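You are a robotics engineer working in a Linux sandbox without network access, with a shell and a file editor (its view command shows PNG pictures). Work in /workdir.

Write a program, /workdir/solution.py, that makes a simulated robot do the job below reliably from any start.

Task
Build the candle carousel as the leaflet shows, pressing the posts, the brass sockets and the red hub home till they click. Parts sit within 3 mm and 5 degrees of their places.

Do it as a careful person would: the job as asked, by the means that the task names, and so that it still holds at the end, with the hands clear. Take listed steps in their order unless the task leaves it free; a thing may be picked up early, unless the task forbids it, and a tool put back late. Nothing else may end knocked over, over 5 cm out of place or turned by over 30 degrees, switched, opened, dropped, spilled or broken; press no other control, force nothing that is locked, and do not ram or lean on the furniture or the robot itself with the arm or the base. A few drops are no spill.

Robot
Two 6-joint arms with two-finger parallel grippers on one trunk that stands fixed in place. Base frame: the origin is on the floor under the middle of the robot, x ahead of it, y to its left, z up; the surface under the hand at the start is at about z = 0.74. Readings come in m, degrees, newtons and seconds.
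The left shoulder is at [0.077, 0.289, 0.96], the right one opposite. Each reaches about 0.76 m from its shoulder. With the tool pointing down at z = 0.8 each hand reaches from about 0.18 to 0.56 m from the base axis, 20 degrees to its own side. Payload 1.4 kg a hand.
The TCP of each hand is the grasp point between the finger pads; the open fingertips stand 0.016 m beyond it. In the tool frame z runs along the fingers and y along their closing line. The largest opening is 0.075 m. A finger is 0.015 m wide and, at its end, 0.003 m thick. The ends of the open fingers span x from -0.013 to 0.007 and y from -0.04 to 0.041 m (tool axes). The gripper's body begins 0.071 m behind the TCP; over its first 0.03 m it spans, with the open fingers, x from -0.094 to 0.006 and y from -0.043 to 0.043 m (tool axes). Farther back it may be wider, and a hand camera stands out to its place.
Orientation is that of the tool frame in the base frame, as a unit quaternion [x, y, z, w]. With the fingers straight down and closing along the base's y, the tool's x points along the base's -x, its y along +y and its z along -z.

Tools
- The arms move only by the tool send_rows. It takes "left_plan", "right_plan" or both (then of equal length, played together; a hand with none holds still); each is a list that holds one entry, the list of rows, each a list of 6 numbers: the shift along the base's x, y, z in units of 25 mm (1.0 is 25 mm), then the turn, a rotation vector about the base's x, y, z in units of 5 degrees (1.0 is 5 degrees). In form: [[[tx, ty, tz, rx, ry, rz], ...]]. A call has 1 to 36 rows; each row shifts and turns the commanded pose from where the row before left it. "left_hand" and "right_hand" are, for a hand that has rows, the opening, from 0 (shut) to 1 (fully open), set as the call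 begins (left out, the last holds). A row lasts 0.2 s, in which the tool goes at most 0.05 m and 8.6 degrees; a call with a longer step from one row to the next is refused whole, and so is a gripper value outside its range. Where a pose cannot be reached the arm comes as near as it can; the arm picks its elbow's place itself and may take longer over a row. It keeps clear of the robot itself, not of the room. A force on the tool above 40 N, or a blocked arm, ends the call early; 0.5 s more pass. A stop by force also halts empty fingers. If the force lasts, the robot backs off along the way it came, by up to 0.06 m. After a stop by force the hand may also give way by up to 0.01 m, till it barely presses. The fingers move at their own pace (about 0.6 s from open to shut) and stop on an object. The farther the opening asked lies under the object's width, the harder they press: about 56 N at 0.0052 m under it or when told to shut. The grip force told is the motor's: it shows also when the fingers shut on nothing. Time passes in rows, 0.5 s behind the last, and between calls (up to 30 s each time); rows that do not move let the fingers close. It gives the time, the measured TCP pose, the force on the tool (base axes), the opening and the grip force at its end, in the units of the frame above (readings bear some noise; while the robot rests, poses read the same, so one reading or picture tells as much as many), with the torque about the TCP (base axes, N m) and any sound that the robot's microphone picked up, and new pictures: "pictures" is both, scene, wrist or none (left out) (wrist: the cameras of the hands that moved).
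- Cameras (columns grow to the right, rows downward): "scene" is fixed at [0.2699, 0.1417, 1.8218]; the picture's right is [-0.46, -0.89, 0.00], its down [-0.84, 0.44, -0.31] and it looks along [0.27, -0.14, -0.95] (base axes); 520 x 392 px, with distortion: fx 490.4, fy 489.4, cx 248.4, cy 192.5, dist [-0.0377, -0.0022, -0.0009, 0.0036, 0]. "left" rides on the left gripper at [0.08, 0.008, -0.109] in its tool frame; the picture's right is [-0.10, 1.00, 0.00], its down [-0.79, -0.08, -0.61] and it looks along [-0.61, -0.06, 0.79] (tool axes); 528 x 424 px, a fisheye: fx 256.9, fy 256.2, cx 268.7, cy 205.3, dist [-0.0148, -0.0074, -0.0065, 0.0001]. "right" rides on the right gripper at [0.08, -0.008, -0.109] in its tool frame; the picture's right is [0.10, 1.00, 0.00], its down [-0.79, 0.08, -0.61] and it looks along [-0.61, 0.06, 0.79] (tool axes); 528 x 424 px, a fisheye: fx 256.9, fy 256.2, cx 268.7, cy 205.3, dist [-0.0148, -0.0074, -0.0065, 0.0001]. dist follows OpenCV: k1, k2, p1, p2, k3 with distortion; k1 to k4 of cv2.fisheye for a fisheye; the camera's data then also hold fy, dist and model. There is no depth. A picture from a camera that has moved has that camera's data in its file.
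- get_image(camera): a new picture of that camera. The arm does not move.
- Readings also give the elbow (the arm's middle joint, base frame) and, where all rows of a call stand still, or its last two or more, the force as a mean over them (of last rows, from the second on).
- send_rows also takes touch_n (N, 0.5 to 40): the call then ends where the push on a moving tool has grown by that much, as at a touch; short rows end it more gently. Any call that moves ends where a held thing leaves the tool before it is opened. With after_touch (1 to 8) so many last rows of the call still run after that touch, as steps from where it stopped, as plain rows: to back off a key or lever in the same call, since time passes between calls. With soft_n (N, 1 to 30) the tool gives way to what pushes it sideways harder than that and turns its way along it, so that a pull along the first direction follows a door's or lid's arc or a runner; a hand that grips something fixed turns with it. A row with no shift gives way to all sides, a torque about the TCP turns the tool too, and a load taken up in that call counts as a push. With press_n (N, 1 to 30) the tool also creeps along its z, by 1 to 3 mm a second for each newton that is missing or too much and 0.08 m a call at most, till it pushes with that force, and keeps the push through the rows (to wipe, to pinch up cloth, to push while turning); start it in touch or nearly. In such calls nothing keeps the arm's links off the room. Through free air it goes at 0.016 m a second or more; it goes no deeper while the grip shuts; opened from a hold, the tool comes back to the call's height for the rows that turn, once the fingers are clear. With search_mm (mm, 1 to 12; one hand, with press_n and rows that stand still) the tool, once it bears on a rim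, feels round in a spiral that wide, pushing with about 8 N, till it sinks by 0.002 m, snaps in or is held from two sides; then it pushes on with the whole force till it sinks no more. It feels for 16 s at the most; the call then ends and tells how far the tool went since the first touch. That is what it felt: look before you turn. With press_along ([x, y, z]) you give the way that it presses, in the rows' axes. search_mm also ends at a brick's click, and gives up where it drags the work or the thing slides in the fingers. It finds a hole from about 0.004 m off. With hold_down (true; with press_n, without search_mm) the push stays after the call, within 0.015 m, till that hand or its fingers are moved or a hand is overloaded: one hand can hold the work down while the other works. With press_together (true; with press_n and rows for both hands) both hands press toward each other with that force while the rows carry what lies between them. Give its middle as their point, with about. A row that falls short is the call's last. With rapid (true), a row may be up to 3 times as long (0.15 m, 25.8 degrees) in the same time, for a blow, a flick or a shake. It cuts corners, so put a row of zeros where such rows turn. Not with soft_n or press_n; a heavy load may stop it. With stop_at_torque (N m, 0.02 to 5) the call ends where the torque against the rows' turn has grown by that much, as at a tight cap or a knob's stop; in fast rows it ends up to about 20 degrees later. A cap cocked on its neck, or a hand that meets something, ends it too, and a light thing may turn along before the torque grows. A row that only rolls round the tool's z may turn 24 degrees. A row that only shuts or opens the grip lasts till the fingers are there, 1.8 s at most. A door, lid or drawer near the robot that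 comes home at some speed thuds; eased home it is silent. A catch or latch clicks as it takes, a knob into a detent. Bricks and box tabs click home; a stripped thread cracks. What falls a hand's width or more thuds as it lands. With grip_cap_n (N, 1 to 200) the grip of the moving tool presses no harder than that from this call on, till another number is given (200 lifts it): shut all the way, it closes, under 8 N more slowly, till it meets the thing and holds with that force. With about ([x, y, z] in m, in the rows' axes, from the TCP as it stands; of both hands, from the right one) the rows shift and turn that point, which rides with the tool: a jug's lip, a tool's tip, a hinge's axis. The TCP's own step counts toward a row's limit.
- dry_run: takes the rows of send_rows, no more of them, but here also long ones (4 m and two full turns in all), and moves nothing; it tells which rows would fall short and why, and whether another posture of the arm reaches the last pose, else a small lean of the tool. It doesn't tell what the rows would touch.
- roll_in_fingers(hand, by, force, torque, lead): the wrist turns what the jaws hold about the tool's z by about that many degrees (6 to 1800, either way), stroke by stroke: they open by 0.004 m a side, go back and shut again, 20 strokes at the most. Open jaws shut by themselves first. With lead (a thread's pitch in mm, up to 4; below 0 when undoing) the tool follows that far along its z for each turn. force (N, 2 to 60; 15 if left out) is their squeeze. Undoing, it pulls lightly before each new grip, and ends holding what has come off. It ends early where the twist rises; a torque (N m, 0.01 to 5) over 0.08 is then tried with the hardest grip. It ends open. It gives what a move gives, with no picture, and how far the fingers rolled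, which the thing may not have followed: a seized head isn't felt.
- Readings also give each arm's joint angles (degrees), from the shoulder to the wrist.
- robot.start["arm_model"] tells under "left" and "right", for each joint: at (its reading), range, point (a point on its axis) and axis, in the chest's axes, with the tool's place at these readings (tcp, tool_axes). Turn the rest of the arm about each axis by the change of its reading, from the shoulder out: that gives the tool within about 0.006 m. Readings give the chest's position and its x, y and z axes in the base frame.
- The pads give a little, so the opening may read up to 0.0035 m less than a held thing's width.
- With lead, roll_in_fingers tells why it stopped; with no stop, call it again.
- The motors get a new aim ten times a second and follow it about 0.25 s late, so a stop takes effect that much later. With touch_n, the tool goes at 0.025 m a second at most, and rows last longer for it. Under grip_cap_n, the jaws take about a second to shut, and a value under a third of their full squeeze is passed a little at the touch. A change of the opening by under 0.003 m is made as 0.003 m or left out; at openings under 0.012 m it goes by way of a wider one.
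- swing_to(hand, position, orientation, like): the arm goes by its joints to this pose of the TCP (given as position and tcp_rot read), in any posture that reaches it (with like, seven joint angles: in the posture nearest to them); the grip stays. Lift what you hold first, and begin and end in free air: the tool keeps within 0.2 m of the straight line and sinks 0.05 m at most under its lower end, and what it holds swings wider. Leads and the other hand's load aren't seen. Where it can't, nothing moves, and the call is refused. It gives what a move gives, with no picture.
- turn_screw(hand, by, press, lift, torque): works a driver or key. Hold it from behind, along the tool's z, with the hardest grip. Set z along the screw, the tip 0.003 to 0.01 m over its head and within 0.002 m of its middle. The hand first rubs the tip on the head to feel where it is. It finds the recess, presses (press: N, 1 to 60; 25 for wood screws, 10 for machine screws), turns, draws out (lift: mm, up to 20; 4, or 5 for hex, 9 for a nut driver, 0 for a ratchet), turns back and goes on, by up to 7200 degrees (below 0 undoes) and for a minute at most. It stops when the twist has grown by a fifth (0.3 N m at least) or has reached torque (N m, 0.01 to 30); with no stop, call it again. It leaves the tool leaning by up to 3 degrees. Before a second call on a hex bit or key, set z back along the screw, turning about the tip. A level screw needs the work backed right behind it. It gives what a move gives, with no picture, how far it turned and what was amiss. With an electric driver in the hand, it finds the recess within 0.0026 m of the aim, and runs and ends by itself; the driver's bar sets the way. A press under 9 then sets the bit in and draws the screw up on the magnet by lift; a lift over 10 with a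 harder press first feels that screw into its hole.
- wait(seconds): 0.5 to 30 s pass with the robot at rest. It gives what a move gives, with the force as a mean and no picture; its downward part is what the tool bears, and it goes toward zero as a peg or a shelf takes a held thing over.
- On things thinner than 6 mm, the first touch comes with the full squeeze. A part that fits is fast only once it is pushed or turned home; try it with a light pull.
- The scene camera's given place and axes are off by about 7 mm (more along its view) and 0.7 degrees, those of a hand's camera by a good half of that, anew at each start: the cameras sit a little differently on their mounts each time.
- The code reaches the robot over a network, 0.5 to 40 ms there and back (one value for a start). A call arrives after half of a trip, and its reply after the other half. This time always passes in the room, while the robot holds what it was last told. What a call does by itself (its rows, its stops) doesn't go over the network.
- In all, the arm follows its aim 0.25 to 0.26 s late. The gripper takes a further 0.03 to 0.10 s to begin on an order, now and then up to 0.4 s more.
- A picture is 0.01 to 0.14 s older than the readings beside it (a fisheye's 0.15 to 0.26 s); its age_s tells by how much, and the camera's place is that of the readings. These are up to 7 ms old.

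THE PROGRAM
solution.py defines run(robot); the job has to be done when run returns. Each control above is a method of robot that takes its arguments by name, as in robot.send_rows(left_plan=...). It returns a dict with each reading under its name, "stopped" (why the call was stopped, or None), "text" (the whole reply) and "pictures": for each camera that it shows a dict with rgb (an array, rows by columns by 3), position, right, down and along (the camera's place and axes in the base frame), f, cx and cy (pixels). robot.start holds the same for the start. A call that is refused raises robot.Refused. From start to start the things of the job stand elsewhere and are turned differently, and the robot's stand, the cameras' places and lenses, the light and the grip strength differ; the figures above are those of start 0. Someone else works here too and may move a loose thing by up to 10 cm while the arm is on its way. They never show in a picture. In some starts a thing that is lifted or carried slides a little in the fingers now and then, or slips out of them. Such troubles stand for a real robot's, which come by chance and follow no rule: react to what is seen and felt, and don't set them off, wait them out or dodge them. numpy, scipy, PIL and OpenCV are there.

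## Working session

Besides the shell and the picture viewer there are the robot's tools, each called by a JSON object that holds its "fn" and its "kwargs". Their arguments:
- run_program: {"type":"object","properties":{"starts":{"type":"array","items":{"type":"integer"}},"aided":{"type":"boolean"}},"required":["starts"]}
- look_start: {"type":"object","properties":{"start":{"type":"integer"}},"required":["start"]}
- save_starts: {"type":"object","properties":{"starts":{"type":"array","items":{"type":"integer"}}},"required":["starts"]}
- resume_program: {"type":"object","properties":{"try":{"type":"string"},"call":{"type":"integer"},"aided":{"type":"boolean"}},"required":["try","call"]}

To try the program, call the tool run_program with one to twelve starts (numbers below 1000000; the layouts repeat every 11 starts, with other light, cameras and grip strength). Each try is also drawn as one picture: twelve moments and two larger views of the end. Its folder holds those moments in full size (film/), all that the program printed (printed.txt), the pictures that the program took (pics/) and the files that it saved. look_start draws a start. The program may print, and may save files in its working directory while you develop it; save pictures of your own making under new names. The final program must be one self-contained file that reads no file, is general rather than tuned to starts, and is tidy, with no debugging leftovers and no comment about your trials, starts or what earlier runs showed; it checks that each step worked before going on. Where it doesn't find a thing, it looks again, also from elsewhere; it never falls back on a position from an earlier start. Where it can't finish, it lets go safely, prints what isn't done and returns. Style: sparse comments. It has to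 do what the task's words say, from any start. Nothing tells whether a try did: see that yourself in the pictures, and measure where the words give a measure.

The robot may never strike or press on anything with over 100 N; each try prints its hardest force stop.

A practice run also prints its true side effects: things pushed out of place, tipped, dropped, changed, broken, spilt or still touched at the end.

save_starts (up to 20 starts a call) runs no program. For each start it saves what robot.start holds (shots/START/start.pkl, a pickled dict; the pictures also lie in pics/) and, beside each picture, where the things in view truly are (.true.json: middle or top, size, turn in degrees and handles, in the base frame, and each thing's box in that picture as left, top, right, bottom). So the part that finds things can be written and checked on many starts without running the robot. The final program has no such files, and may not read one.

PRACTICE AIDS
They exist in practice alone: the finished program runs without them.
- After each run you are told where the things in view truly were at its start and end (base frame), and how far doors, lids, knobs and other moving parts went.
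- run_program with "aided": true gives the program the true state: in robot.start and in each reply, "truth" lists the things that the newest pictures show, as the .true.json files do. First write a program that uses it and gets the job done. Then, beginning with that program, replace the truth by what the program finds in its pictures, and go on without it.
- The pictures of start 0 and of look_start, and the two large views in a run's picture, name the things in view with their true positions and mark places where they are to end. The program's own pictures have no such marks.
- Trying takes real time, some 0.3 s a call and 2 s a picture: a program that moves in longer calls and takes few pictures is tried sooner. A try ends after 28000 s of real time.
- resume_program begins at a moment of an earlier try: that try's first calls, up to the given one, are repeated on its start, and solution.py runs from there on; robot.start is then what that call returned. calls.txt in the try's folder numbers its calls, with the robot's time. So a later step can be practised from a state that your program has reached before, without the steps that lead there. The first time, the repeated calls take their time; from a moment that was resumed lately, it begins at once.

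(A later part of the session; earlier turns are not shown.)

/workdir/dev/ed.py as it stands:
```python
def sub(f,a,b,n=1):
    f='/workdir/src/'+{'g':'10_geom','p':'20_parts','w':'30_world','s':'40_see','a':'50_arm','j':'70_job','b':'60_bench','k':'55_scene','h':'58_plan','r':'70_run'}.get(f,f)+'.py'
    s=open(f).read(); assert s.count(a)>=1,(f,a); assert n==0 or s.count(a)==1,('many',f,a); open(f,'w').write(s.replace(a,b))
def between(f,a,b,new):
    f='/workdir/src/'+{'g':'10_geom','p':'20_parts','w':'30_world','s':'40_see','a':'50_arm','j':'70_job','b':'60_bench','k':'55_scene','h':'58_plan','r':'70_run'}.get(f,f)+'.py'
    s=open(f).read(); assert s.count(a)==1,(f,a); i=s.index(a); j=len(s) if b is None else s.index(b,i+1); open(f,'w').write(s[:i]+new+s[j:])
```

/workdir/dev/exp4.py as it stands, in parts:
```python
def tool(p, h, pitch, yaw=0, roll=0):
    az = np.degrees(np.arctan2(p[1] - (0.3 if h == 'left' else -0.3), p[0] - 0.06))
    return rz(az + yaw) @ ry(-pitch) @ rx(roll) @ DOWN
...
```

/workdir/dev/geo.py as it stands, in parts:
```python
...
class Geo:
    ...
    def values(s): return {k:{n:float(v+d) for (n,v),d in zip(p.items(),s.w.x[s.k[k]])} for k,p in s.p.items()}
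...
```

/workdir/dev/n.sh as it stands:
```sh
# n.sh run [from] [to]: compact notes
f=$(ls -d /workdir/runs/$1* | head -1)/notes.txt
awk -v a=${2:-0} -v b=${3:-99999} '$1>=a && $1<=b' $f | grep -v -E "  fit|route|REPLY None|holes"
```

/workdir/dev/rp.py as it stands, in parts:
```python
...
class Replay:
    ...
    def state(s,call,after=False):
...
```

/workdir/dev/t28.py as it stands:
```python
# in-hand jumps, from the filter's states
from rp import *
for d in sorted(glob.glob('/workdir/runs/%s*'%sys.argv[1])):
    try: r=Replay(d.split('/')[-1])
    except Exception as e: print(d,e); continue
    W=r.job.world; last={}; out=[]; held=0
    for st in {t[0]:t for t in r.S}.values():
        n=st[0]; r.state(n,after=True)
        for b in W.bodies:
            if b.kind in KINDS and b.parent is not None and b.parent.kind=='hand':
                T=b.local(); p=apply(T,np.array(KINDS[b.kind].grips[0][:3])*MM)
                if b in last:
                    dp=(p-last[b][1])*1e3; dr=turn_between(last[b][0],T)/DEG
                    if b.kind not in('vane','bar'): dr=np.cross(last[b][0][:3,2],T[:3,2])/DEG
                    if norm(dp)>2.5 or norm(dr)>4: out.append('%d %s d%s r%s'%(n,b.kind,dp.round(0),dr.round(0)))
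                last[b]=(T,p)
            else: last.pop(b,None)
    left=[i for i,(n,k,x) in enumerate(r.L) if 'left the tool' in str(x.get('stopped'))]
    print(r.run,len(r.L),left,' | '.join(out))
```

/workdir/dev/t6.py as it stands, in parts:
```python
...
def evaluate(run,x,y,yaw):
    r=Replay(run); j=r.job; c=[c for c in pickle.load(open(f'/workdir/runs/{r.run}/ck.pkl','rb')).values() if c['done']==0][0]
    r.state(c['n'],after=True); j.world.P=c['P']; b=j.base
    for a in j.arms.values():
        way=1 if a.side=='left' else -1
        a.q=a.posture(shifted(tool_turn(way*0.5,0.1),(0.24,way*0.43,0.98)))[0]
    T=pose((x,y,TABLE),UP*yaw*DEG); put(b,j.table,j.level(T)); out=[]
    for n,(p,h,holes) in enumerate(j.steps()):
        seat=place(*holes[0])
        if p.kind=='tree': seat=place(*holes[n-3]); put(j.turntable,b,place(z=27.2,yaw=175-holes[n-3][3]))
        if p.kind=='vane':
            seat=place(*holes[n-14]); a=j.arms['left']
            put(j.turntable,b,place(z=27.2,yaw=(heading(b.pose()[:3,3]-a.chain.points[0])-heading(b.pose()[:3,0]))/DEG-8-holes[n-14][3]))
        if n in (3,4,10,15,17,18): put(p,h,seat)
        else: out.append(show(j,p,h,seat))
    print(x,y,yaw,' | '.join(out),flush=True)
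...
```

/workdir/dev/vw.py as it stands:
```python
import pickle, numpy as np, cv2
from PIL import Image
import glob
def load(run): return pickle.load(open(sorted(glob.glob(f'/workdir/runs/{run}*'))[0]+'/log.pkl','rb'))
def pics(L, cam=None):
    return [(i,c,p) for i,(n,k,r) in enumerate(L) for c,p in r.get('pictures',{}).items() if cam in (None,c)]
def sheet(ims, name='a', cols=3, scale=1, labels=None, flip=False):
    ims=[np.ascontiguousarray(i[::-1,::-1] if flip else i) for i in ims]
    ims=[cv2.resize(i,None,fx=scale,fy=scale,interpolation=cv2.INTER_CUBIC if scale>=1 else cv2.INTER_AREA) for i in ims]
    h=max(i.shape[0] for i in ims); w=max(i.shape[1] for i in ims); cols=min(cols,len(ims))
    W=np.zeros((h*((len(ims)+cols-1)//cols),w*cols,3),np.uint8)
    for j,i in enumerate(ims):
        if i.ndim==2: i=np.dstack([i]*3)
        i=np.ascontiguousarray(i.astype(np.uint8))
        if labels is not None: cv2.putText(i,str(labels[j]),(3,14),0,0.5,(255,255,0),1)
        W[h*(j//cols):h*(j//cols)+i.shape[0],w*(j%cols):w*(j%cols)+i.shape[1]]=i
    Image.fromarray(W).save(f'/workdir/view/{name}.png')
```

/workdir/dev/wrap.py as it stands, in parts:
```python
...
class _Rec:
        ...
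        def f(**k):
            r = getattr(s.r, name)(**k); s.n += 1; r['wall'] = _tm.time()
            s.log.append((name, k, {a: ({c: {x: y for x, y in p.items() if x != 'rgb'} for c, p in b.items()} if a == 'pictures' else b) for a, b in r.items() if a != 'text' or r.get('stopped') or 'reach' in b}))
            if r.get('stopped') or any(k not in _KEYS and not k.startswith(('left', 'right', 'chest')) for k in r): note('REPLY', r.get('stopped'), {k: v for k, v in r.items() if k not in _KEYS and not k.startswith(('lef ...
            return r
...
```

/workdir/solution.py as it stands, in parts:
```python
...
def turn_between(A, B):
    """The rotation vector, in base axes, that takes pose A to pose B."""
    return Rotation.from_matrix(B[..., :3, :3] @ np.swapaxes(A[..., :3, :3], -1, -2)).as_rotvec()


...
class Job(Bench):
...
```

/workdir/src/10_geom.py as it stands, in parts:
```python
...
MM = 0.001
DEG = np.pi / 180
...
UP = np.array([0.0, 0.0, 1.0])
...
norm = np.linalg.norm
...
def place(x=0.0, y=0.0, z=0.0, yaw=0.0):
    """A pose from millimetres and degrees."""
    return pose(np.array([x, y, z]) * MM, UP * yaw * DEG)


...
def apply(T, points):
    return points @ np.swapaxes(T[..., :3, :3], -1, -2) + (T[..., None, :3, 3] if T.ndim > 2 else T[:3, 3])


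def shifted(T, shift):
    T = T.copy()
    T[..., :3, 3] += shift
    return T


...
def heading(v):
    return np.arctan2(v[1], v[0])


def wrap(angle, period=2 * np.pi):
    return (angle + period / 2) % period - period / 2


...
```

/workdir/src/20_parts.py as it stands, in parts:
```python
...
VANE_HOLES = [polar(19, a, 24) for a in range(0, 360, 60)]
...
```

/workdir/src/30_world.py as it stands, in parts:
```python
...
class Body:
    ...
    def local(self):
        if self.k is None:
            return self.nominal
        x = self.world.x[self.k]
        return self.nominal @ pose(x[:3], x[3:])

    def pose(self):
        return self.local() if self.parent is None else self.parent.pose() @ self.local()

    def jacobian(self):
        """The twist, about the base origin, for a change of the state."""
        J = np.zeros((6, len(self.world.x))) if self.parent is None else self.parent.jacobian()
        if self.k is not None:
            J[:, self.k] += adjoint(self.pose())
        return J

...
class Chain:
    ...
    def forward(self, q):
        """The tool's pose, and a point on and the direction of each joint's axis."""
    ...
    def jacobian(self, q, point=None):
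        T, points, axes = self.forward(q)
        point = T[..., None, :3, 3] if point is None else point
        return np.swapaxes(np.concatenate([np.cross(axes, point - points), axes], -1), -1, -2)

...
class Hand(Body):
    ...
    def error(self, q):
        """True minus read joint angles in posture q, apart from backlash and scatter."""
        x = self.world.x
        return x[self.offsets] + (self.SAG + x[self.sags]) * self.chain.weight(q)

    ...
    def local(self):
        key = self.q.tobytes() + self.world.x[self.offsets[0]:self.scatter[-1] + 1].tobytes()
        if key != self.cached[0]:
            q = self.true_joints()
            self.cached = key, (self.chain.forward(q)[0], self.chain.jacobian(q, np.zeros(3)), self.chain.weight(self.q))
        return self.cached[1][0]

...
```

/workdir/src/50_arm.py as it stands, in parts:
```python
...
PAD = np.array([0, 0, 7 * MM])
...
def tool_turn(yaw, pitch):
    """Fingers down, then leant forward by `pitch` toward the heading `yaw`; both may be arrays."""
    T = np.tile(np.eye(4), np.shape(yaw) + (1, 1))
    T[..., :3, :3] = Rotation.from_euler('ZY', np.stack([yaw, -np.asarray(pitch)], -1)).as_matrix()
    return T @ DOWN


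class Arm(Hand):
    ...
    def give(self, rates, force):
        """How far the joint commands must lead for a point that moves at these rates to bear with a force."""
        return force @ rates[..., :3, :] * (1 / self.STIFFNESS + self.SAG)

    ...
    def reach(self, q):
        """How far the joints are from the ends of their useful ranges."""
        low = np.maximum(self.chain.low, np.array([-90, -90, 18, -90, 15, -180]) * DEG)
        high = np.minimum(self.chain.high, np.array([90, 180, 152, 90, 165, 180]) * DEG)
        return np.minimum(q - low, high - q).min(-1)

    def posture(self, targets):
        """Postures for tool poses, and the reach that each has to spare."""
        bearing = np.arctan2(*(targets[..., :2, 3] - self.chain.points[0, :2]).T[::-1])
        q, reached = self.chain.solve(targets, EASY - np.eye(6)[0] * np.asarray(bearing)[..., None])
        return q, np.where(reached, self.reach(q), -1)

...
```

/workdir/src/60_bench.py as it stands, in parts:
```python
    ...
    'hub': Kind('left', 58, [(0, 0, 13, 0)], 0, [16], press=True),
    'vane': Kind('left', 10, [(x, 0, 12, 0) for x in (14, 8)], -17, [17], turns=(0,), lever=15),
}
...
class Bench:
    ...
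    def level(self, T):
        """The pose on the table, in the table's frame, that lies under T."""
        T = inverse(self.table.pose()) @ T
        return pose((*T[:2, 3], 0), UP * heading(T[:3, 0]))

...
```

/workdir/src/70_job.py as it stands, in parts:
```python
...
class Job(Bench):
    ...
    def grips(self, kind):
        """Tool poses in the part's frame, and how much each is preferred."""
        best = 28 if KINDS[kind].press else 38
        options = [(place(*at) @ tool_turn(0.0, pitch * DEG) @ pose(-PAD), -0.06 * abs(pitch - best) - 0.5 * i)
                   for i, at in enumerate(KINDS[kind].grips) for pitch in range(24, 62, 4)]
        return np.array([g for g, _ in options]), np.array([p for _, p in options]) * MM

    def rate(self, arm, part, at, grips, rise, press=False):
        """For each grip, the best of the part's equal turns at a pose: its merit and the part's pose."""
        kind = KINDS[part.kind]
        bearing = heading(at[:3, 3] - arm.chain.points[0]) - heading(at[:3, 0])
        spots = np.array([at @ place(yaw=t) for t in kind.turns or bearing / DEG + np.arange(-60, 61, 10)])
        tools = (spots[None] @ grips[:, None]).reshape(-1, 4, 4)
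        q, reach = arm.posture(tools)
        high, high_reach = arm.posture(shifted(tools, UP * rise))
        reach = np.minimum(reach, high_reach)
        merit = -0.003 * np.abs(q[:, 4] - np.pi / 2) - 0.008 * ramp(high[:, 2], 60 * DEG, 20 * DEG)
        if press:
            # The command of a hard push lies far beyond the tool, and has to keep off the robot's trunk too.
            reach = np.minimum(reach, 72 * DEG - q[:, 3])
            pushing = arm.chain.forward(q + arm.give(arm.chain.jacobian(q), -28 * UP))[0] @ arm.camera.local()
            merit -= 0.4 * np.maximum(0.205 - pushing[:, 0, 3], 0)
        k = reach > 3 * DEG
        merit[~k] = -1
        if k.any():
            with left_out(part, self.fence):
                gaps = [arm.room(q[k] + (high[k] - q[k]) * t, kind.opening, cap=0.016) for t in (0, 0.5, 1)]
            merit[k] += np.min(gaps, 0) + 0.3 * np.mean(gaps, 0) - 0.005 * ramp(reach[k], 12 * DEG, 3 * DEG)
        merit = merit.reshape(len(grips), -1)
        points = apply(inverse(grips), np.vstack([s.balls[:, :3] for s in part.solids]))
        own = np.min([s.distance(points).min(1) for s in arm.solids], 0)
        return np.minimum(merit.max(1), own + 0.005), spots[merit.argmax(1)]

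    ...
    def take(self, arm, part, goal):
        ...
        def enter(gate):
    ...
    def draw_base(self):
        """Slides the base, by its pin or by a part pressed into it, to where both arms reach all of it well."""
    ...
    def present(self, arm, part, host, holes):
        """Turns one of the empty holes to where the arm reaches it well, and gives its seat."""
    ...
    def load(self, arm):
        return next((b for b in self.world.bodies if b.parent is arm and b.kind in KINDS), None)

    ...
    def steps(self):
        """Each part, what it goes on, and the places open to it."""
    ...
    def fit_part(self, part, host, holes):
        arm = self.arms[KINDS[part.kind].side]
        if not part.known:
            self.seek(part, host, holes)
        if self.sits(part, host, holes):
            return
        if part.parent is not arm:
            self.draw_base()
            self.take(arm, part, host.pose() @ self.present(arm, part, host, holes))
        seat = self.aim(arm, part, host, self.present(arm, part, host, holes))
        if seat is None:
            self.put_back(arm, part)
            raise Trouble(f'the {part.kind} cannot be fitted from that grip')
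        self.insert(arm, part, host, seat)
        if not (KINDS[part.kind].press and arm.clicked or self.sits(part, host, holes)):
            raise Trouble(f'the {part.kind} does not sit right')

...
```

```bash
cd /workdir/dev && export OMP_NUM_THREADS=1; sed -i 's/for st in {t\[0\]:t for t in r.S}.values():/for st in {t[0]:t for t in r.S[::-1]}.values().__reversed__():/; s/r.state(n,after=True)/r.state(n)/; s/norm(dp)>2.5 or norm(dr)>4/norm(dp)>4 or norm(dr)>6/' t28.py; python3 t28.py 025; python3 t28.py 023;  python3 t28.py 022; python3 t28.py 021; python3 t28.py 020
```

```text
025_start42 648 [] 130 turntable d[16.  0. 17.] r[ 0. -0. -0.] | 132 turntable d[6. 0. 5.] r[ 0.  1. -0.]
025_start43 1007 [] 471 socket d[-11.  -0.  -5.] r[ 1. 18. -1.] | 474 socket d[11. -0.  3.] r[ -1. -17.   1.]
025_start44 522 [477] 
025_start45 1102 [453] 
025_start46 425 [378] 365 socket d[5. 0. 7.] r[ 1.  5. -1.]
025_start47 1162 [] 
023_start31 445 [] 
023_start32 253 [] 
023_start33 497 [] 
023_start34 510 [] 485 socket d[-3. -0. -5.] r[ 0. -2. -0.] | 486 socket d[2. 0. 6.] r[ 0.  2. -0.] | 498 socket d[-4. -0. -4.] r[-0.  1.  0.] | 501 socket d[3. 0. 6.] r[-0. -2.  0.]
023_start35 230 [] 
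023_start36 491 [] 
023_start37 943 [] 
023_start38 456 [] 
023_start39 486 [] 367 socket d[-1.  0. -5.] r[-0. -3.  0.] | 370 socket d[ 4. -0. -1.] r[ 0.  3. -0.] | 374 socket d[0. 0. 3.] r[ -0. -20.  -0.] | 377 socket d[-3.  0.  3.] r[ 0. 20.  0.]
023_start40 441 [] 
023_start41 718 [] 129 turntable d[4. 0. 3.] r[ 0. -1. -0.] | 337 socket d[ 1. -0. -5.] r[-0. -7. -0.] | 340 socket d[ 1. -0.  1.] r[ 0.  6. -0.]
022_start4 737 [] 
021_start4 631 [] 
020_start4 638 [] 
```

```bash
cd /workdir/dev && export OMP_NUM_THREADS=1; sh n.sh 025_start42 610 630 | cut -c1-150; echo; sh n.sh 025_start43 925 1000 | cut -c1-150 | grep -v -E "hover|withdraw" | head -50; echo;  sh n.sh 025_start45 1040 1100 | cut -c1-150 | grep -v -E "hover|withdraw" | head -20; echo; sh n.sh 025_start47 790 830 | cut -c1-150 | grep -v -E "withdraw" | head -30
```

```text
610 push 19 [464.6 -14.0 938.3] False
611 push 25 [464.8 -13.6 936.9] True
611 seated [-0.63 0.65 -0.15 -0.03 0.08 0.22] [-0.04 -0.13 -0.21 -0.09 0.32 0.12]
616 placed hub [0.26 -0.05 -0.20 0.32 0.14 0.34] 0.832 [466.3 -14.8 917.2]
616 STEP 14 vane cpu 113 wall 1106
616 present [14.6 -45.4 -105.4 -165.4 134.6 74.6]
616 plan vane 4 -1e+03 8.71
616 TROUBLE there is no room to fit the vane
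621 withdraw [-0.0 0.0 30.0]
622 present [14.6 -45.4 -105.4 -165.4 134.6 74.6]
622 plan vane 4 -1e+03 8.7
622 TROUBLE there is no room to fit the vane
627 present [14.7 -45.3 -105.3 -165.3 134.7 74.7]
627 plan vane 4 -1e+03 8.69
627 TROUBLE there is no room to fit the vane

951 aligned [-0.06 0.09 0.70 -0.87 0.39 0.36] -4.3
952 dip [0.1 0.3 14.4 -1.7 -0.7 0.4]
953 down [0.3 0.9 -1.8 0.2 0.3 -0.3]
954 seated [-0.8 1.8 -0.4 0.1 0.3 -0.3] [1.27 0.14 0.23 1.15 -0.32 -0.57]
959 placed vane [0.3 -0.3 2.5 -1.7 2.6 0.2] 0.793 [484.5 -56.7 942.5]
959 STEP 18 vane cpu 173 wall 1749
959 present [119.7 59.7]
959 spin 59.7 82.3 22.6 3.32
974 spun [-0.18 -0.19 -0.15 0.13 0.04 0.03]
974 present [60.0 -0.0]
974 plan vane 1 5.89 -1e+03
974 TROUBLE there is no room to fit the vane
980 present [60.2 0.2]
980 plan vane 5 -1e+03 6.56
980 TROUBLE there is no room to fit the vane
986 present [60.1 0.2]
986 plan vane 5 -1e+03 6.6
986 TROUBLE there is no room to fit the vane
991 present [60.1 0.1]
991 plan vane 5 -1e+03 6.65
991 TROUBLE there is no room to fit the vane
996 present [60.1 0.1]
996 plan vane 5 -1e+03 6.67
996 TROUBLE there is no room to fit the vane

1048 aligned [0.06 -0.04 0.70 -0.01 -0.98 0.24] -6.84
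1049 dip [0.9 -1.2 9.2 -0.7 -1.8 0.2]
1050 down [-1.1 -1.7 -1.5 0.1 0.2 -0.0]
1051 seated [-2.0 1.6 -0.2 0.7 0.1 0.3] [0.26 -0.02 -0.56 -0.19 -0.92 -0.20]
1056 placed vane [-0.62 0.12 -0.01 -0.12 0.86 -0.37] 0.826 [484.1 -40.2 943.7]
1056 STEP 19 vane cpu 180 wall 1865
1056 present [54.2]
1056 spin 54.2 77.1 22.9 3.31
1070 spun [-0.3 0.2 0.1 -0.1 0.1 5.4]
1070 present [-5.4]
1070 plan vane 0 5.56 -1e+03
1070 TROUBLE there is no room to fit the vane
1076 present [-5.3]
1076 plan vane 4 -1e+03 6.55
1076 TROUBLE there is no room to fit the vane
1081 present [-5.3]
1081 plan vane 4 -1e+03 6.58
1081 TROUBLE there is no room to fit the vane
1086 present [-5.3]
1086 plan vane 4 -1e+03 6.61

797 grip miss [-0.11 -0.09 0.31 -0.21 -0.11 0.04]
799 width 0.009
802 drawn 3 0.861 [0.2 -0.2 -12.4 -0.1 -0.5 -0.0]
804 in hand [1.03 0.01 0.10 0.27 -1.23 0.09] 0.864
804 present [175.0 115.0 55.0 -5.0]
804 aim [-1000.0]
804 aim [0.25]
804 watch 2.71 44 2053
814 hover [-3.6 1.0 -6.5 -0.1 -0.3 -0.0] 1.07
817 aligned [0.4 0.2 0.7 -0.4 -1.6 -0.1] -6.37
818 dip [-0.6 0.4 2.6 -0.4 -1.5 -0.1]
819 wiggle [1.9 0.0 6.2 -0.5 -2.3 -0.1]
820 down [2.5 0.0 0.9 -0.1 -0.9 0.5]
820 seated [2.5 0.0 0.9 -0.1 -0.9 0.5] [1.9 0.0 -0.0 0.7 -1.0 0.3]
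825 placed vane [-0.06 -0.04 -1.21 0.38 -0.78 -0.29] 0.816 [346.5 263.9 763.3]
825 TROUBLE the vane cannot be fitted from that grip
```

```bash
cd /workdir/dev && export OMP_NUM_THREADS=1; cat > t29.py <<'EOF'
from rp import *
for run,call,k in [('025_start42',622,0),('025_start43',980,4),('025_start45',1076,5)]:
    r=Replay(run); j=r.job; r.state(call); arm=j.arms['left']; part=j.stock['vane'][k]
    print(run, part.pose()[:3,3], heading(part.pose()[:3,0])/DEG, 'hub', j.hub.pose()[:3,3])
    if k==0: print(arm.chain.low/DEG, arm.chain.high/DEG)
    ideal=heading(j.hub.pose()[:3,3]-arm.chain.points[0])-8*DEG
    seat=min([j.hub.pose()@place(*h) for h in VANE_HOLES],key=lambda T:abs(wrap(heading(T[:3,0])-ideal)))
    for pitch in range(12,48,4):
        g=place(14,0,12)@tool_turn(0.,pitch*DEG)@pose(-PAD)
        q,re=arm.posture(np.array([part.pose()@g,shifted(part.pose()@g,UP*.03),seat@g,shifted(seat@g,UP*.032)]))
        cam=(part.pose()@g@arm.camera.local())[:3,3]
        print(pitch,(q[:,2]/DEG).round(0),(q[:,3]/DEG).round(0),(re/DEG).round(0),cam.round(3), (q[0]/DEG).round(0))
EOF
python3 t29.py
```

```text
025_start42 [0.28 0.19 0.76] -27.04096838048226 hub [ 0.47 -0.02  0.92]
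[-148.  -88.    2.  -88.    2. -118.] [173. 118. 175.  88. 178. 118.]
12 [135. 133.  11.  11.] [19. 27. 88. 88.] [ 17.  19. -57. -57.] [0.21 0.23 0.88] [ 28.  16. 135.  19.  90.   1.]
16 [140. 137.  11.  11.] [14. 22. 88. 88.] [ 12.  15. -57. -57.] [0.2  0.23 0.87] [ 28.  13. 140.  14.  91.   1.]
20 [144. 141.  11.  11.] [ 9. 17. 86. 88.] [  8.  11. -57. -57.] [0.19 0.24 0.87] [ 28.  10. 144.   9.  91.   1.]
24 [148. 145.  11.  11.] [ 3. 12. 83. 86.] [  4.   7. -57. -57.] [0.19 0.24 0.86] [ 28.   8. 148.   3.  91.   1.]
28 [152. 149.  27.  11.] [-3.  7. 71. 82.] [ -0.   3.   9. -57.] [0.18 0.24 0.85] [ 28.   5. 152.  -3.  91.   1.]
32 [156. 154.  45.  28.] [-9.  2. 58. 70.] [-4. -2. 27. 10.] [0.18 0.24 0.84] [ 28.   4. 156.  -9.  91.   1.]
36 [161. 158.  57.  46.] [-16.  -4.  49.  58.] [-9. -6. 39. 28.] [0.18 0.25 0.83] [ 28.   2. 161. -16.  91.   1.]
40 [165. 162.  66.  57.] [-24. -10.  41.  48.] [-13. -10.  47.  39.] [0.17 0.25 0.82] [ 28.   2. 165. -24.  91.   1.]
44 [168. 166.  74.  66.] [-32. -17.  33.  40.] [-16. -14.  55.  48.] [0.17 0.25 0.81] [ 28.   2. 168. -32.  91.   1.]
025_start43 [0.36 0.31 0.76] -1.52842241965403 hub [ 0.47 -0.04  0.92]
12 [123. 120.  11.  11.] [23. 30. 88. 88.] [ 29.  32. -57. -57.] [0.27 0.32 0.87] [ -2.  25. 123.  23.  90.  -3.]
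16 [127. 125.  11.  11.] [17. 24. 87. 88.] [ 25.  27. -57. -57.] [0.27 0.32 0.86] [ -2.  22. 127.  17.  89.  -3.]
20 [132. 130.  11.  11.] [11. 19. 83. 86.] [ 20.  22. -57. -57.] [0.26 0.32 0.85] [ -2.  20. 132.  11.  89.  -3.]
24 [136. 134.  11.  11.] [ 5. 13. 80. 83.] [ 16.  18. -57. -57.] [0.26 0.32 0.85] [ -2.  17. 136.   5.  89.  -3.]
28 [141. 138.   7.  11.] [-1.  7. 78. 79.] [ 11.  14. -57. -57.] [0.25 0.32 0.84] [ -2.  15. 141.  -1.  89.  -3.]
32 [145. 143.  33.  24.] [-8.  1. 61. 69.] [  7.   9.  15. -57.] [0.25 0.32 0.83] [ -2.  14. 145.  -8.  88.  -4.]
36 [149. 147.  49.  36.] [-15.  -6.  49.  59.] [ 3.  5. 31. 18.] [0.24 0.32 0.82] [ -3.  12. 149. -15.  88.  -4.]
40 [153. 151.  60.  51.] [-23. -12.  39.  47.] [-1.  1. 42. 33.] [0.24 0.32 0.81] [ -3.  12. 153. -23.  88.  -4.]
44 [157. 155.  69.  62.] [-31. -20.  30.  38.] [-5. -3. 51. 44.] [0.24 0.32 0.8 ] [ -3.  12. 157. -31.  87.  -4.]
025_start45 [0.33 0.36 0.77] 14.87546074593706 hub [ 0.47 -0.03  0.92]
12 [127. 125.  11.  11.] [23. 30. 88. 88.] [ 25.  27. -57. -57.] [0.26 0.35 0.88] [-13.  21. 127.  23.  91.   2.]
16 [132. 129.  11.  11.] [17. 24. 88. 88.] [ 20.  23. -57. -57.] [0.25 0.35 0.87] [-13.  18. 132.  17.  91.   2.]
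20 [136. 134.  11.  11.] [11. 19. 84. 87.] [ 16.  18. -57. -57.] [0.24 0.35 0.87] [-12.  15. 136.  11.  91.   2.]
24 [140. 138.  11.  11.] [ 5. 14. 81. 84.] [ 12.  14. -57. -57.] [0.24 0.35 0.86] [-12.  13. 140.   5.  91.   2.]
28 [145. 142.  17.  11.] [-1.  8. 74. 80.] [  7.  10. -57. -57.] [0.23 0.34 0.85] [-12.  11. 145.  -1.  92.   2.]
32 [149. 146.  40.  27.] [-7.  2. 59. 69.] [  3.   6.  22. -57.] [0.23 0.34 0.84] [-12.   9. 149.  -7.  92.   2.]
36 [153. 151.  54.  42.] [-14.  -4.  48.  57.] [-1.  1. 36. 24.] [0.22 0.34 0.83] [-12.   7. 153. -14.  92.   2.]
40 [157. 155.  64.  55.] [-22. -10.  39.  47.] [-5. -3. 46. 37.] [0.22 0.34 0.83] [-12.   7. 157. -22.  92.   2.]
44 [161. 159.  72.  65.] [-30. -17.  30.  38.] [-9. -7. 52. 47.] [0.22 0.34 0.82] [-12.   7. 161. -30.  93.   2.]
```

```bash
cd /workdir; cat runs/024_start0/printed.txt | head -60; ls /tmp/*.py | tail -30
```

```text
237
every row is in reach
right hand would fall short: row 27, 28, 29, 30, 31, 32, 33, 34, 35, 36 (row 27: the arm would meet the robot's body; short by 0.009 m and 0.0 degrees; no clear posture reaches the last pose from here)
/tmp/e1.py
/tmp/e2.py
/tmp/res.py
/tmp/sol_keep.py
```

```bash
cd /workdir/dev && cat > /tmp/x1.py <<'EOF'


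def run(robot):
    j = Job(robot); arm = j.arms['left']
    for x, y, z, yaw in ((0.295, 0.185, 0.777, -27), (0.33, 0.36, 0.777, 15), (0.31, 0.29, 0.777, 0), (0.28, 0.17, 0.777, -35), (0.27, 0.25, 0.9, 0)):
        for pitch in (24, 28, 32, 36, 40, 44):
            G = shifted(tool_turn(yaw * DEG, pitch * DEG), (x, y, z)) @ pose(-PAD); T = arm.pose()
            q, re_ = arm.posture(G)
            H = shifted(G, UP * 0.1)
            row = np.r_[(H[:3, 3] - T[:3, 3]) / 0.025, turn_between(T, H) / (5 * DEG)] / 6
            r = robot.dry_run(left_plan=[[row.tolist()] * 6 + [[0, 0, -0.4, 0, 0, 0]] * 10])
            print(x, y, z, yaw, pitch, 'elbow %.0f' % (q[2] / DEG), (G @ arm.camera.local())[:3, 3].round(3), r['text'][:150].replace('left hand would fall short: ', ''))
EOF
cat ../src/[1-9]*.py /tmp/x1.py > ../solution.py
```

```text
(no output)
```

{"fn": "run_program", "kwargs": {"starts": [42], "aided": true}}

```text
start 42: the program ran to its end; ended at 1 s after 30 calls; force stops 0; side effects: none; picture: runs/026_start42/film.png
truly, at the start (base frame, m): carousel base middle [0.529, -0.039, 0.765], turned -96.0 degrees; turntable middle [0.543, 0.188, 0.825], turned -84.0 degrees; fir tree middle [0.541, -0.223, 0.785], turned 8.0 degrees; small candle middle [0.611, -0.339, 0.782], turned 8.0 degrees; fir tree middle [0.548, -0.272, 0.785], turned 8.0 degrees; small candle middle [0.618, -0.388, 0.782], turned 8.0 degrees; fir tree middle [0.556, -0.322, 0.785], turned 8.0 degrees; small candle middle [0.625, -0.438, 0.782], turned 8.0 degrees; cross bar middle [0.426, -0.305, 0.746], turned -106.0 degrees; vane middle [0.423, 0.361, 0.766], turned -28.0 degrees; vane middle [0.403, 0.321, 0.766], turned -28.0 degrees; vane middle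 [0.382, 0.281, 0.766], turned -28.0 degrees; vane middle [0.361, 0.241, 0.766], turned -28.0 degrees; vane middle [0.34, 0.201, 0.766], turned -28.0 degrees; vane middle [0.319, 0.161, 0.766], turned -28.0 degrees; turned post middle [0.596, -0.24, 0.828], turned 8.0 degrees
truly, at the end (base frame, m): carousel base middle [0.529, -0.039, 0.765], turned -96.0 degrees; turntable middle [0.543, 0.188, 0.825], turned -84.0 degrees; fir tree middle [0.541, -0.223, 0.785], turned 8.0 degrees; small candle middle [0.611, -0.339, 0.782], turned 8.0 degrees; fir tree middle [0.548, -0.272, 0.785], turned 8.0 degrees; small candle middle [0.618, -0.388, 0.782], turned 8.0 degrees; fir tree middle [0.556, -0.322, 0.785], turned 8.0 degrees; small candle middle [0.625, -0.438, 0.782], turned 8.0 degrees; cross bar middle [0.426, -0.305, 0.746], turned -106.0 degrees; vane middle [0.423, 0.361, 0.766], turned -28.0 degrees; vane middle [0.403, 0.321, 0.766], turned -28.0 degrees; vane middle [0.382, 0.281, 0.766], turned -28.0 degrees; vane middle [0.361, 0.241, 0.766], turned -28.0 degrees; vane middle [0.34, 0.201, 0.766], turned -28.0 degrees; vane middle [0.319, 0.161, 0.766], turned -28.0 degrees; turned post middle [0.596, -0.24, 0.828], turned 8.0 degrees
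 would meet the robot's body; short by 0.008 m and 0.0 degrees; no clear posture reaches th
0.31 0.29 0.777 0 36 elbow 165 [0.177 0.298 0.823] row 13, 14, 15, 16 (row 13: the arm would meet the robot's body; short by 0.01 m and 0.0 degrees; no clear posture reaches
0.31 0.29 0.777 0 40 elbow 169 [0.174 0.298 0.814] row 12, 13, 14, 15, 16 (row 12: the arm would meet the robot's body; short by 0.01 m and 0.0 degrees; no clear posture rea
0.31 0.29 0.777 0 44 elbow 173 [0.172 0.298 0.804] row 11, 12, 13, 14, 15, 16 (row 11: the arm would meet the robot's body; short by 0.01 m and 0.0 degrees; no clear posture
0.28 0.17 0.777 -35 24 elbow 152 [0.185 0.245 0.85 ] row 16 (row 16: the arm would meet the robot's body; short by 0.004 m and 0.0 degrees; no clear posture reaches the last p
0.28 0.17 0.777 -35 28 elbow 156 [0.182 0.248 0.842] row 15, 16 (row 15: the arm would meet the robot's body; short by 0.006 m and 0.0 degrees; no clear posture reaches the la
0.28 0.17 0.777 -35 32 elbow 160 [0.178 0.251 0.833] row 14, 15, 16 (row 14: the arm would meet the robot's body; short by 0.01 m and 0.0 degrees; no clear posture reaches the
0.28 0.17 0.777 -35 36 elbow 164 [0.175 0.253 0.823] row 13, 14, 15, 16 (row 13: the arm would meet the robot's body; short by 0.01 m and 0.0 degrees; no clear posture reaches
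0.28 0.17 0.777 -35 40 elbow 168 [0.173 0.254 0.814] row 12, 13, 14, 15, 16 (row 12: the arm would meet the robot's body; short by 0.011 m and 0.0 degrees; no clear posture re
0.28 0.17 0.777 -35 44 elbow 172 [0.171 0.256 0.804] row 11, 12, 13, 14, 15, 16 (row 11: the arm would meet the robot's body; short by 0.012 m and 0.0 degrees; no clear postur
0.27 0.25 0.9 0 24 elbow 141 [0.149 0.258 0.973] every row is in reach
0.27 0.25 0.9 0 28 elbow 144 [0.145 0.258 0.965] every row is in reach
0.27 0.25 0.9 0 32 elbow 147 [0.14  0.258 0.956] row 15, 16 (row 15: the arm would meet the robot's body; short by 0.008 m and 0.0 degrees; no clear posture reaches the la
0.27 0.25 0.9 0 36 elbow 151 [0.137 0.258 0.946] row 13, 14, 15, 16 (row 13: the arm would meet the robot's body; short by 0.005 m and 0.0 degrees; no clear posture reache
0.27 0.25 0.9 0 40 elbow 154 [0.134 0.258 0.937] row 12, 13, 14, 15, 16 (row 12: the arm would meet the robot's body; short by 0.01 m and 0.0 degrees; no clear posture rea
0.27 0.25 0.9 0 44 elbow 157 [0.132 0.258 0.927] row 10, 11, 12, 13, 14, 15, 16 (row 10: the arm would meet the robot's body; short by 0.004 m and 0.0 degrees; no clear po
```

```bash
cd /workdir && cut -c1-135 runs/026_start42/printed.txt | head -24
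```

```text
0.295 0.185 0.777 -27 24 elbow 150 [0.191 0.246 0.85 ] every row is in reach
0.295 0.185 0.777 -27 28 elbow 155 [0.187 0.249 0.842] row 15, 16 (row 15: the arm would meet the robot's body; short by 0.005 m and 0.
0.295 0.185 0.777 -27 32 elbow 159 [0.183 0.251 0.833] row 14, 15, 16 (row 14: the arm would meet the robot's body; short by 0.007 m an
0.295 0.185 0.777 -27 36 elbow 163 [0.18  0.252 0.823] row 13, 14, 15, 16 (row 13: the arm would meet the robot's body; short by 0.01 m
0.295 0.185 0.777 -27 40 elbow 167 [0.177 0.254 0.814] row 12, 13, 14, 15, 16 (row 12: the arm would meet the robot's body; short by 0.
0.295 0.185 0.777 -27 44 elbow 171 [0.175 0.255 0.804] row 11, 12, 13, 14, 15, 16 (row 11: the arm would meet the robot's body; short b
0.33 0.36 0.777 15 24 elbow 147 [0.212 0.336 0.85 ] every row is in reach
0.33 0.36 0.777 15 28 elbow 151 [0.207 0.335 0.842] every row is in reach
0.33 0.36 0.777 15 32 elbow 155 [0.203 0.334 0.833] every row is in reach
0.33 0.36 0.777 15 36 elbow 159 [0.199 0.333 0.823] every row is in reach
0.33 0.36 0.777 15 40 elbow 163 [0.197 0.332 0.814] every row is in reach
0.33 0.36 0.777 15 44 elbow 167 [0.194 0.331 0.804] every row is in reach
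0.31 0.29 0.777 0 24 elbow 153 [0.189 0.298 0.85 ] every row is in reach
0.31 0.29 0.777 0 28 elbow 157 [0.185 0.298 0.842] row 15, 16 (row 15: the arm would meet the robot's body; short by 0.005 m and 0.0 de
0.31 0.29 0.777 0 32 elbow 161 [0.18  0.298 0.833] row 14, 15, 16 (row 14: the arm would meet the robot's body; short by 0.008 m and 0.
0.31 0.29 0.777 0 36 elbow 165 [0.177 0.298 0.823] row 13, 14, 15, 16 (row 13: the arm would meet the robot's body; short by 0.01 m and
0.31 0.29 0.777 0 40 elbow 169 [0.174 0.298 0.814] row 12, 13, 14, 15, 16 (row 12: the arm would meet the robot's body; short by 0.01 m
0.31 0.29 0.777 0 44 elbow 173 [0.172 0.298 0.804] row 11, 12, 13, 14, 15, 16 (row 11: the arm would meet the robot's body; short by 0.
0.28 0.17 0.777 -35 24 elbow 152 [0.185 0.245 0.85 ] row 16 (row 16: the arm would meet the robot's body; short by 0.004 m and 0.0 degr
0.28 0.17 0.777 -35 28 elbow 156 [0.182 0.248 0.842] row 15, 16 (row 15: the arm would meet the robot's body; short by 0.006 m and 0.0 
0.28 0.17 0.777 -35 32 elbow 160 [0.178 0.251 0.833] row 14, 15, 16 (row 14: the arm would meet the robot's body; short by 0.01 m and 0
0.28 0.17 0.777 -35 36 elbow 164 [0.175 0.253 0.823] row 13, 14, 15, 16 (row 13: the arm would meet the robot's body; short by 0.01 m a
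0.28 0.17 0.777 -35 40 elbow 168 [0.173 0.254 0.814] row 12, 13, 14, 15, 16 (row 12: the arm would meet the robot's body; short by 0.01
0.28 0.17 0.777 -35 44 elbow 172 [0.171 0.256 0.804] row 11, 12, 13, 14, 15, 16 (row 11: the arm would meet the robot's body; short by 
```

```bash
cd /workdir/dev && export OMP_NUM_THREADS=1; cat > t30.py <<'EOF'
from lib import *
for d in sorted(glob.glob('/workdir/runs/02[35]*')):
    L=load(d.split('/')[-1]); t=L[0][2]['truth']; n=int(d.split('start')[-1])
    g=lambda name:[x for x in t if x['name']==name] if isinstance(t,list) and t and 'name' in t[0] else None
    if n==31: print(t[0])
    v=g('vane'); b=g('carousel base')[0]; f=lambda x:np.round(x.get('middle',x.get('top')),3)[:2]
    print(n,n%11,'base',f(b),b.get('turn_deg',b.get('turn')),'vanes',f(v[0]),f(v[-1]),v[0].get('turn_deg',v[0].get('turn')),'tt',f(g('turntable')[0]),'bar',f(g('cross bar')[0]), 'shoulder', np.round(np.array(L[0][2]['arm_model']['left']['point'][0])+L[0][2]['chest position'],3))
EOF
python3 t30.py
```

```text
{'name': 'carousel base', 'centre': [0.529, -0.039, 0.765], 'size': [0.224, 0.224, 0.05], 'yaw': -96.0, 'tilt': 0, 'foot_top_z': [0.74, 0.79]}Traceback (most recent call last):
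  File "/workdir/dev/t30.py", line 7, in <module>
    print(n,n%11,'base',f(b),b.get('turn_deg',b.get('turn')),'vanes',f(v[0]),f(v[-1]),v[0].get('turn_deg',v[0].get('turn')),'tt',f(g('turntable')[0]),'bar',f(g('cross bar')[0]), 'shoulder', np.round(np.array(L[0][2]['arm_model']['left']['point'][0])+L[0][2]['chest position'],3))
                        ~^^^
  File "/workdir/dev/t30.py", line 6, in <lambda>
    v=g('vane'); b=g('carousel base')[0]; f=lambda x:np.round(x.get('middle',x.get('top')),3)[:2]
                                                     ~~~~~~~~^^^^^^^^^^^^^^^^^^^^^^^^^^^^^^^^
    return _wrapfunc(a, 'round', decimals=decimals, out=out)
    return _wrapit(obj, method, *args, **kwds)
    result = getattr(arr, method)(*args, **kwds)
TypeError: unsupported operand type(s) for *: 'NoneType' and 'float'
```

```bash
cd /workdir/dev && export OMP_NUM_THREADS=1; sed -i "s/np.round(x.get('middle',x.get('top')),3)\[:2\]/str(x['centre'][:2])/; s/get('turn_deg',b.get('turn'))/get('yaw')/; s/get('turn_deg',v\[0\].get('turn'))/get('yaw')/; s/if n==31: print(t\[0\])/pass/; s/, 'shoulder', np.round/, str(list(np.round/; s/,3))$/,3).tolist())))/" t30.py; python3 t30.py
```

```text
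31 9 base [0.529, -0.039] -96.0 vanes [0.423, 0.361] [0.319, 0.161] -28.0 tt [0.543, 0.188] bar [0.426, -0.305] [0.06, 0.3, 0.919]
32 10 base [0.496, -0.037] -92.0 vanes [0.405, 0.347] [0.393, 0.122] -3.0 tt [0.556, 0.167] bar [0.43, -0.317] [0.06, 0.3, 0.919]
33 0 base [0.484, -0.053] -90.0 vanes [0.473, 0.332] [0.424, 0.112] -12.0 tt [0.603, 0.161] bar [0.385, -0.33] [0.06, 0.3, 0.919]
34 1 base [0.502, -0.034] -93.0 vanes [0.37, 0.376] [0.433, 0.16] 16.0 tt [0.562, 0.169] bar [0.384, -0.299] [0.06, 0.3, 0.919]
35 2 base [0.538, -0.04] -89.0 vanes [0.446, 0.362] [0.422, 0.139] -6.0 tt [0.623, 0.176] bar [0.367, -0.28] [0.06, 0.3, 0.919]
36 3 base [0.492, -0.046] -89.0 vanes [0.421, 0.394] [0.396, 0.17] -6.0 tt [0.554, 0.153] bar [0.396, -0.309] [0.06, 0.3, 0.919]
37 4 base [0.471, -0.027] -90.0 vanes [0.397, 0.414] [0.416, 0.19] 5.0 tt [0.576, 0.164] bar [0.402, -0.26] [0.06, 0.3, 0.919]
38 5 base [0.499, -0.036] -95.0 vanes [0.455, 0.365] [0.349, 0.167] -28.0 tt [0.577, 0.193] bar [0.397, -0.307] [0.06, 0.3, 0.919]
39 6 base [0.464, -0.04] -84.0 vanes [0.388, 0.38] [0.414, 0.157] 6.0 tt [0.586, 0.194] bar [0.397, -0.315] [0.06, 0.3, 0.919]
40 7 base [0.493, -0.041] -95.0 vanes [0.481, 0.386] [0.458, 0.162] -6.0 tt [0.595, 0.155] bar [0.365, -0.303] [0.06, 0.3, 0.919]
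41 8 base [0.53, -0.028] -91.0 vanes [0.362, 0.387] [0.401, 0.165] 10.0 tt [0.554, 0.179] bar [0.395, -0.323] [0.06, 0.3, 0.919]
42 9 base [0.529, -0.039] -96.0 vanes [0.423, 0.361] [0.319, 0.161] -28.0 tt [0.543, 0.188] bar [0.426, -0.305] [0.06, 0.3, 0.919]
43 10 base [0.496, -0.037] -92.0 vanes [0.405, 0.347] [0.393, 0.122] -3.0 tt [0.556, 0.167] bar [0.43, -0.317] [0.06, 0.3, 0.919]
44 0 base [0.484, -0.053] -90.0 vanes [0.473, 0.332] [0.424, 0.112] -12.0 tt [0.603, 0.161] bar [0.385, -0.33] [0.06, 0.3, 0.919]
45 1 base [0.502, -0.034] -93.0 vanes [0.37, 0.376] [0.433, 0.16] 16.0 tt [0.562, 0.169] bar [0.384, -0.299] [0.06, 0.3, 0.919]
46 2 base [0.538, -0.04] -89.0 vanes [0.446, 0.362] [0.422, 0.139] -6.0 tt [0.623, 0.176] bar [0.367, -0.28] [0.06, 0.3, 0.919]
47 3 base [0.492, -0.046] -89.0 vanes [0.421, 0.394] [0.396, 0.17] -6.0 tt [0.554, 0.153] bar [0.396, -0.309] [0.06, 0.3, 0.919]
```

```bash
cd /workdir/dev && export OMP_NUM_THREADS=1; cat > /tmp/e3.py <<'EOF'
from ed import *
sub('a','np.array([90, 180, 152, 90, 165, 180])','np.array([90, 180, 168, 90, 165, 180])')
sub('a','''    def posture(self, targets):''','''    def leeway(self, commands):
        """How far the commanded camera stays from the zone around the trunk that the robot refuses to enter."""
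        eye = (self.chain.forward(commands)[0] @ self.camera.nominal)[..., :3, 3]
        over = eye[..., [0, 2]] - [0.165, 0.84]
        return norm(np.maximum(over, 0), axis=-1) + np.minimum(over.max(-1), 0) - 0.025

    def posture(self, targets):''')
between('j','''        if press:
            # The command''','''        k = reach > 3 * DEG''','''        commands = q - arm.error(q)
        reach = np.minimum(reach, (arm.leeway(commands) + 0.002) * DEG / (2 * MM))
        if press:
            # The command of a hard push lies far beyond the tool.
            reach = np.minimum(reach, 72 * DEG - q[:, 3])
            merit -= 0.4 * np.maximum(0.012 - arm.leeway(commands + arm.give(arm.chain.jacobian(q), -28 * UP)), 0)
''')
sub('j','''            self.take(arm, part, host.pose() @ self.present(arm, part, host, holes))
''','''            seat = self.present(arm, part, host, holes)
            self.take(arm, part, host.pose() @ seat)
''')
sub('b',"[(x, 0, 12, 0) for x in (14, 8)]","[(x, 0, 11, 0) for x in (15, 22)]")
EOF
PYTHONPATH=. python3 /tmp/e3.py; cat > t31.py <<'EOF'
from rp import *
def put(p,h,s): p.put(h,s,np.zeros(6))
for n in range(31,42):
    r=Replay('023_start%d'%n); j=r.job; c=[c for c in pickle.load(open(f'/workdir/runs/{r.run}/ck.pkl','rb')).values() if c['done']==0][0]
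    r.state(c['n'],after=True); j.world.P=c['P']; b=j.base; j.missing=[]
    for a in j.arms.values():
        way=1 if a.side=='left' else -1
        a.q=a.posture(shifted(tool_turn(way*0.5,0.1),(0.24,way*0.43,0.98)))[0]
    class Stop(Exception): pass
    def drag(arm,handle,grip,end): put(b,j.table,j.level(end))
    j.drag=drag; j.draw_base(); put(b,j.table,j.level(shifted(b.pose(),[0.005+float(sys.argv[1]),-0.003,0])))
    a=j.arms['left']; out=[]
    for k,(p,h,holes) in enumerate(j.steps()):
        seat=place(*holes[0])
        if p.kind=='tree': seat=place(*holes[k-3])
        if p.kind=='vane':
            seat=place(*holes[k-14])
            put(j.turntable,b,place(z=27.2,yaw=(heading(b.pose()[:3,3]-a.chain.points[0])-heading(b.pose()[:3,0]))/DEG-8-holes[k-14][3]))
            g,l=j.grips('vane'); t,sp=j.rate(a,p,p.pose(),g,0.03); f,fs=j.rate(a,p,h.pose()@seat,g,0.032)
            i=(np.minimum(t,f)+0.2*(t+f)+l).argmax()
            q=a.posture(shifted(fs[i]@g[i],UP*.017))[0]/DEG; q0=a.posture(sp[i]@g[i])[0]/DEG
            out.append('x%.0f p%.0f %.0f/%.0f e%.0f/%.0f'%(apply(g[i],PAD)[0]*1e3,np.arccos(-g[i][2,2])/DEG,max(t[i]*1e3,-99),max(f[i]*1e3,-99),q0[2],q[2]))
        put(p,h,seat)
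    print(n%11,b.pose()[:2,3].round(3),' | '.join(out),flush=True)
EOF
python3 t31.py 0
```

```text
9 [ 0.47 -0.01] x22 p40 -99/15 e162/63 | x22 p36 11/11 e157/52 | x22 p40 13/12 e157/63 | x22 p40 13/12 e151/63 | x22 p40 13/12 e144/63 | x22 p40 12/12 e135/63
10 [ 0.47 -0.05] x22 p44 13/15 e141/62 | x22 p44 13/11 e147/62 | x22 p44 14/11 e152/62 | x22 p44 14/11 e154/62 | x22 p44 14/11 e155/62 | x22 p44 14/11 e153/62
0 [ 0.46 -0.07] x22 p44 13/13 e136/55 | x22 p48 13/10 e144/65 | x22 p48 14/10 e146/65 | x22 p44 14/9 e142/55 | x22 p44 14/9 e139/55 | x22 p44 13/9 e136/55
1 [ 0.47 -0.02] x22 p40 12/15 e128/61 | x22 p40 12/12 e137/61 | x22 p40 13/12 e144/61 | x22 p40 13/12 e150/61 | x22 p40 13/12 e154/61 | x22 p40 14/12 e156/61
2 [ 0.47 -0.04] x22 p44 13/15 e141/62 | x22 p44 13/11 e146/62 | x22 p44 14/11 e148/62 | x22 p44 14/11 e149/62 | x22 p44 14/11 e148/62 | x22 p44 13/11 e144/62
3 [ 0.46 -0.03] x22 p44 13/15 e151/67 | x22 p40 14/11 e150/58 | x22 p40 14/11 e152/58 | x22 p40 14/11 e151/58 | x22 p40 13/11 e148/58 | x22 p40 13/11 e143/58
4 [ 0.45 -0.01] x22 p40 13/15 e142/69 | x22 p36 13/13 e144/60 | x22 p36 13/13 e148/60 | x22 p36 14/13 e149/60 | x22 p36 13/13 e148/60 | x22 p36 13/13 e145/60
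5 [ 0.47 -0.01] x22 p40 13/15 e157/63 | x22 p40 14/12 e155/63 | x22 p40 13/12 e151/63 | x22 p40 13/12 e145/63 | x22 p40 13/12 e137/63 | x22 p40 13/12 e129/63
6 [ 0.47 -0.02] x22 p40 12/15 e136/61 | x22 p40 13/12 e143/61 | x22 p40 13/12 e149/61 | x22 p40 13/12 e152/61 | x22 p40 14/12 e154/61 | x22 p40 13/12 e153/61
7 [ 0.47 -0.01] x22 p40 13/15 e131/62 | x22 p40 13/12 e134/62 | x22 p40 14/12 e136/62 | x22 p40 14/12 e135/62 | x22 p40 13/12 e133/62 | x22 p40 13/12 e129/62
8 [ 0.47 -0.01] x22 p40 12/15 e142/63 | x22 p40 13/12 e150/63 | x22 p40 12/12 e156/63 | x22 p32 11/8 e153/39 | x22 p32 1/8 e155/39 | x22 p32 -6/8 e155/39
```

```bash
cd /workdir/dev && export OMP_NUM_THREADS=1; python3 t31.py -0.04 | grep -E "^(9|8|1|0) "
```

```text
9 [ 0.42 -0.01] x22 p28 5/11 e149/47 | x22 p32 14/13 e153/58 | x22 p36 13/14 e153/67 | x22 p36 13/14 e148/67 | x22 p36 13/14 e141/67 | x22 p36 12/14 e132/67
0 [ 0.42 -0.07] x22 p44 13/15 e136/68 | x22 p40 13/12 e136/59 | x22 p40 14/12 e138/59 | x22 p40 14/12 e138/59 | x22 p40 13/12 e135/59 | x22 p40 13/12 e132/59
1 [ 0.42 -0.02] x22 p40 12/15 e128/74 | x22 p36 12/14 e133/66 | x22 p36 13/14 e141/66 | x22 p36 13/14 e147/66 | x22 p36 13/14 e150/66 | x22 p36 13/14 e152/66
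8 [ 0.42 -0.01] x22 p40 12/15 e142/76 | x22 p36 12/14 e146/68 | x22 p32 13/13 e149/59 | x22 p32 11/13 e153/59 | x22 p28 13/11 e151/47 | x22 p28 7/11 e150/47
```

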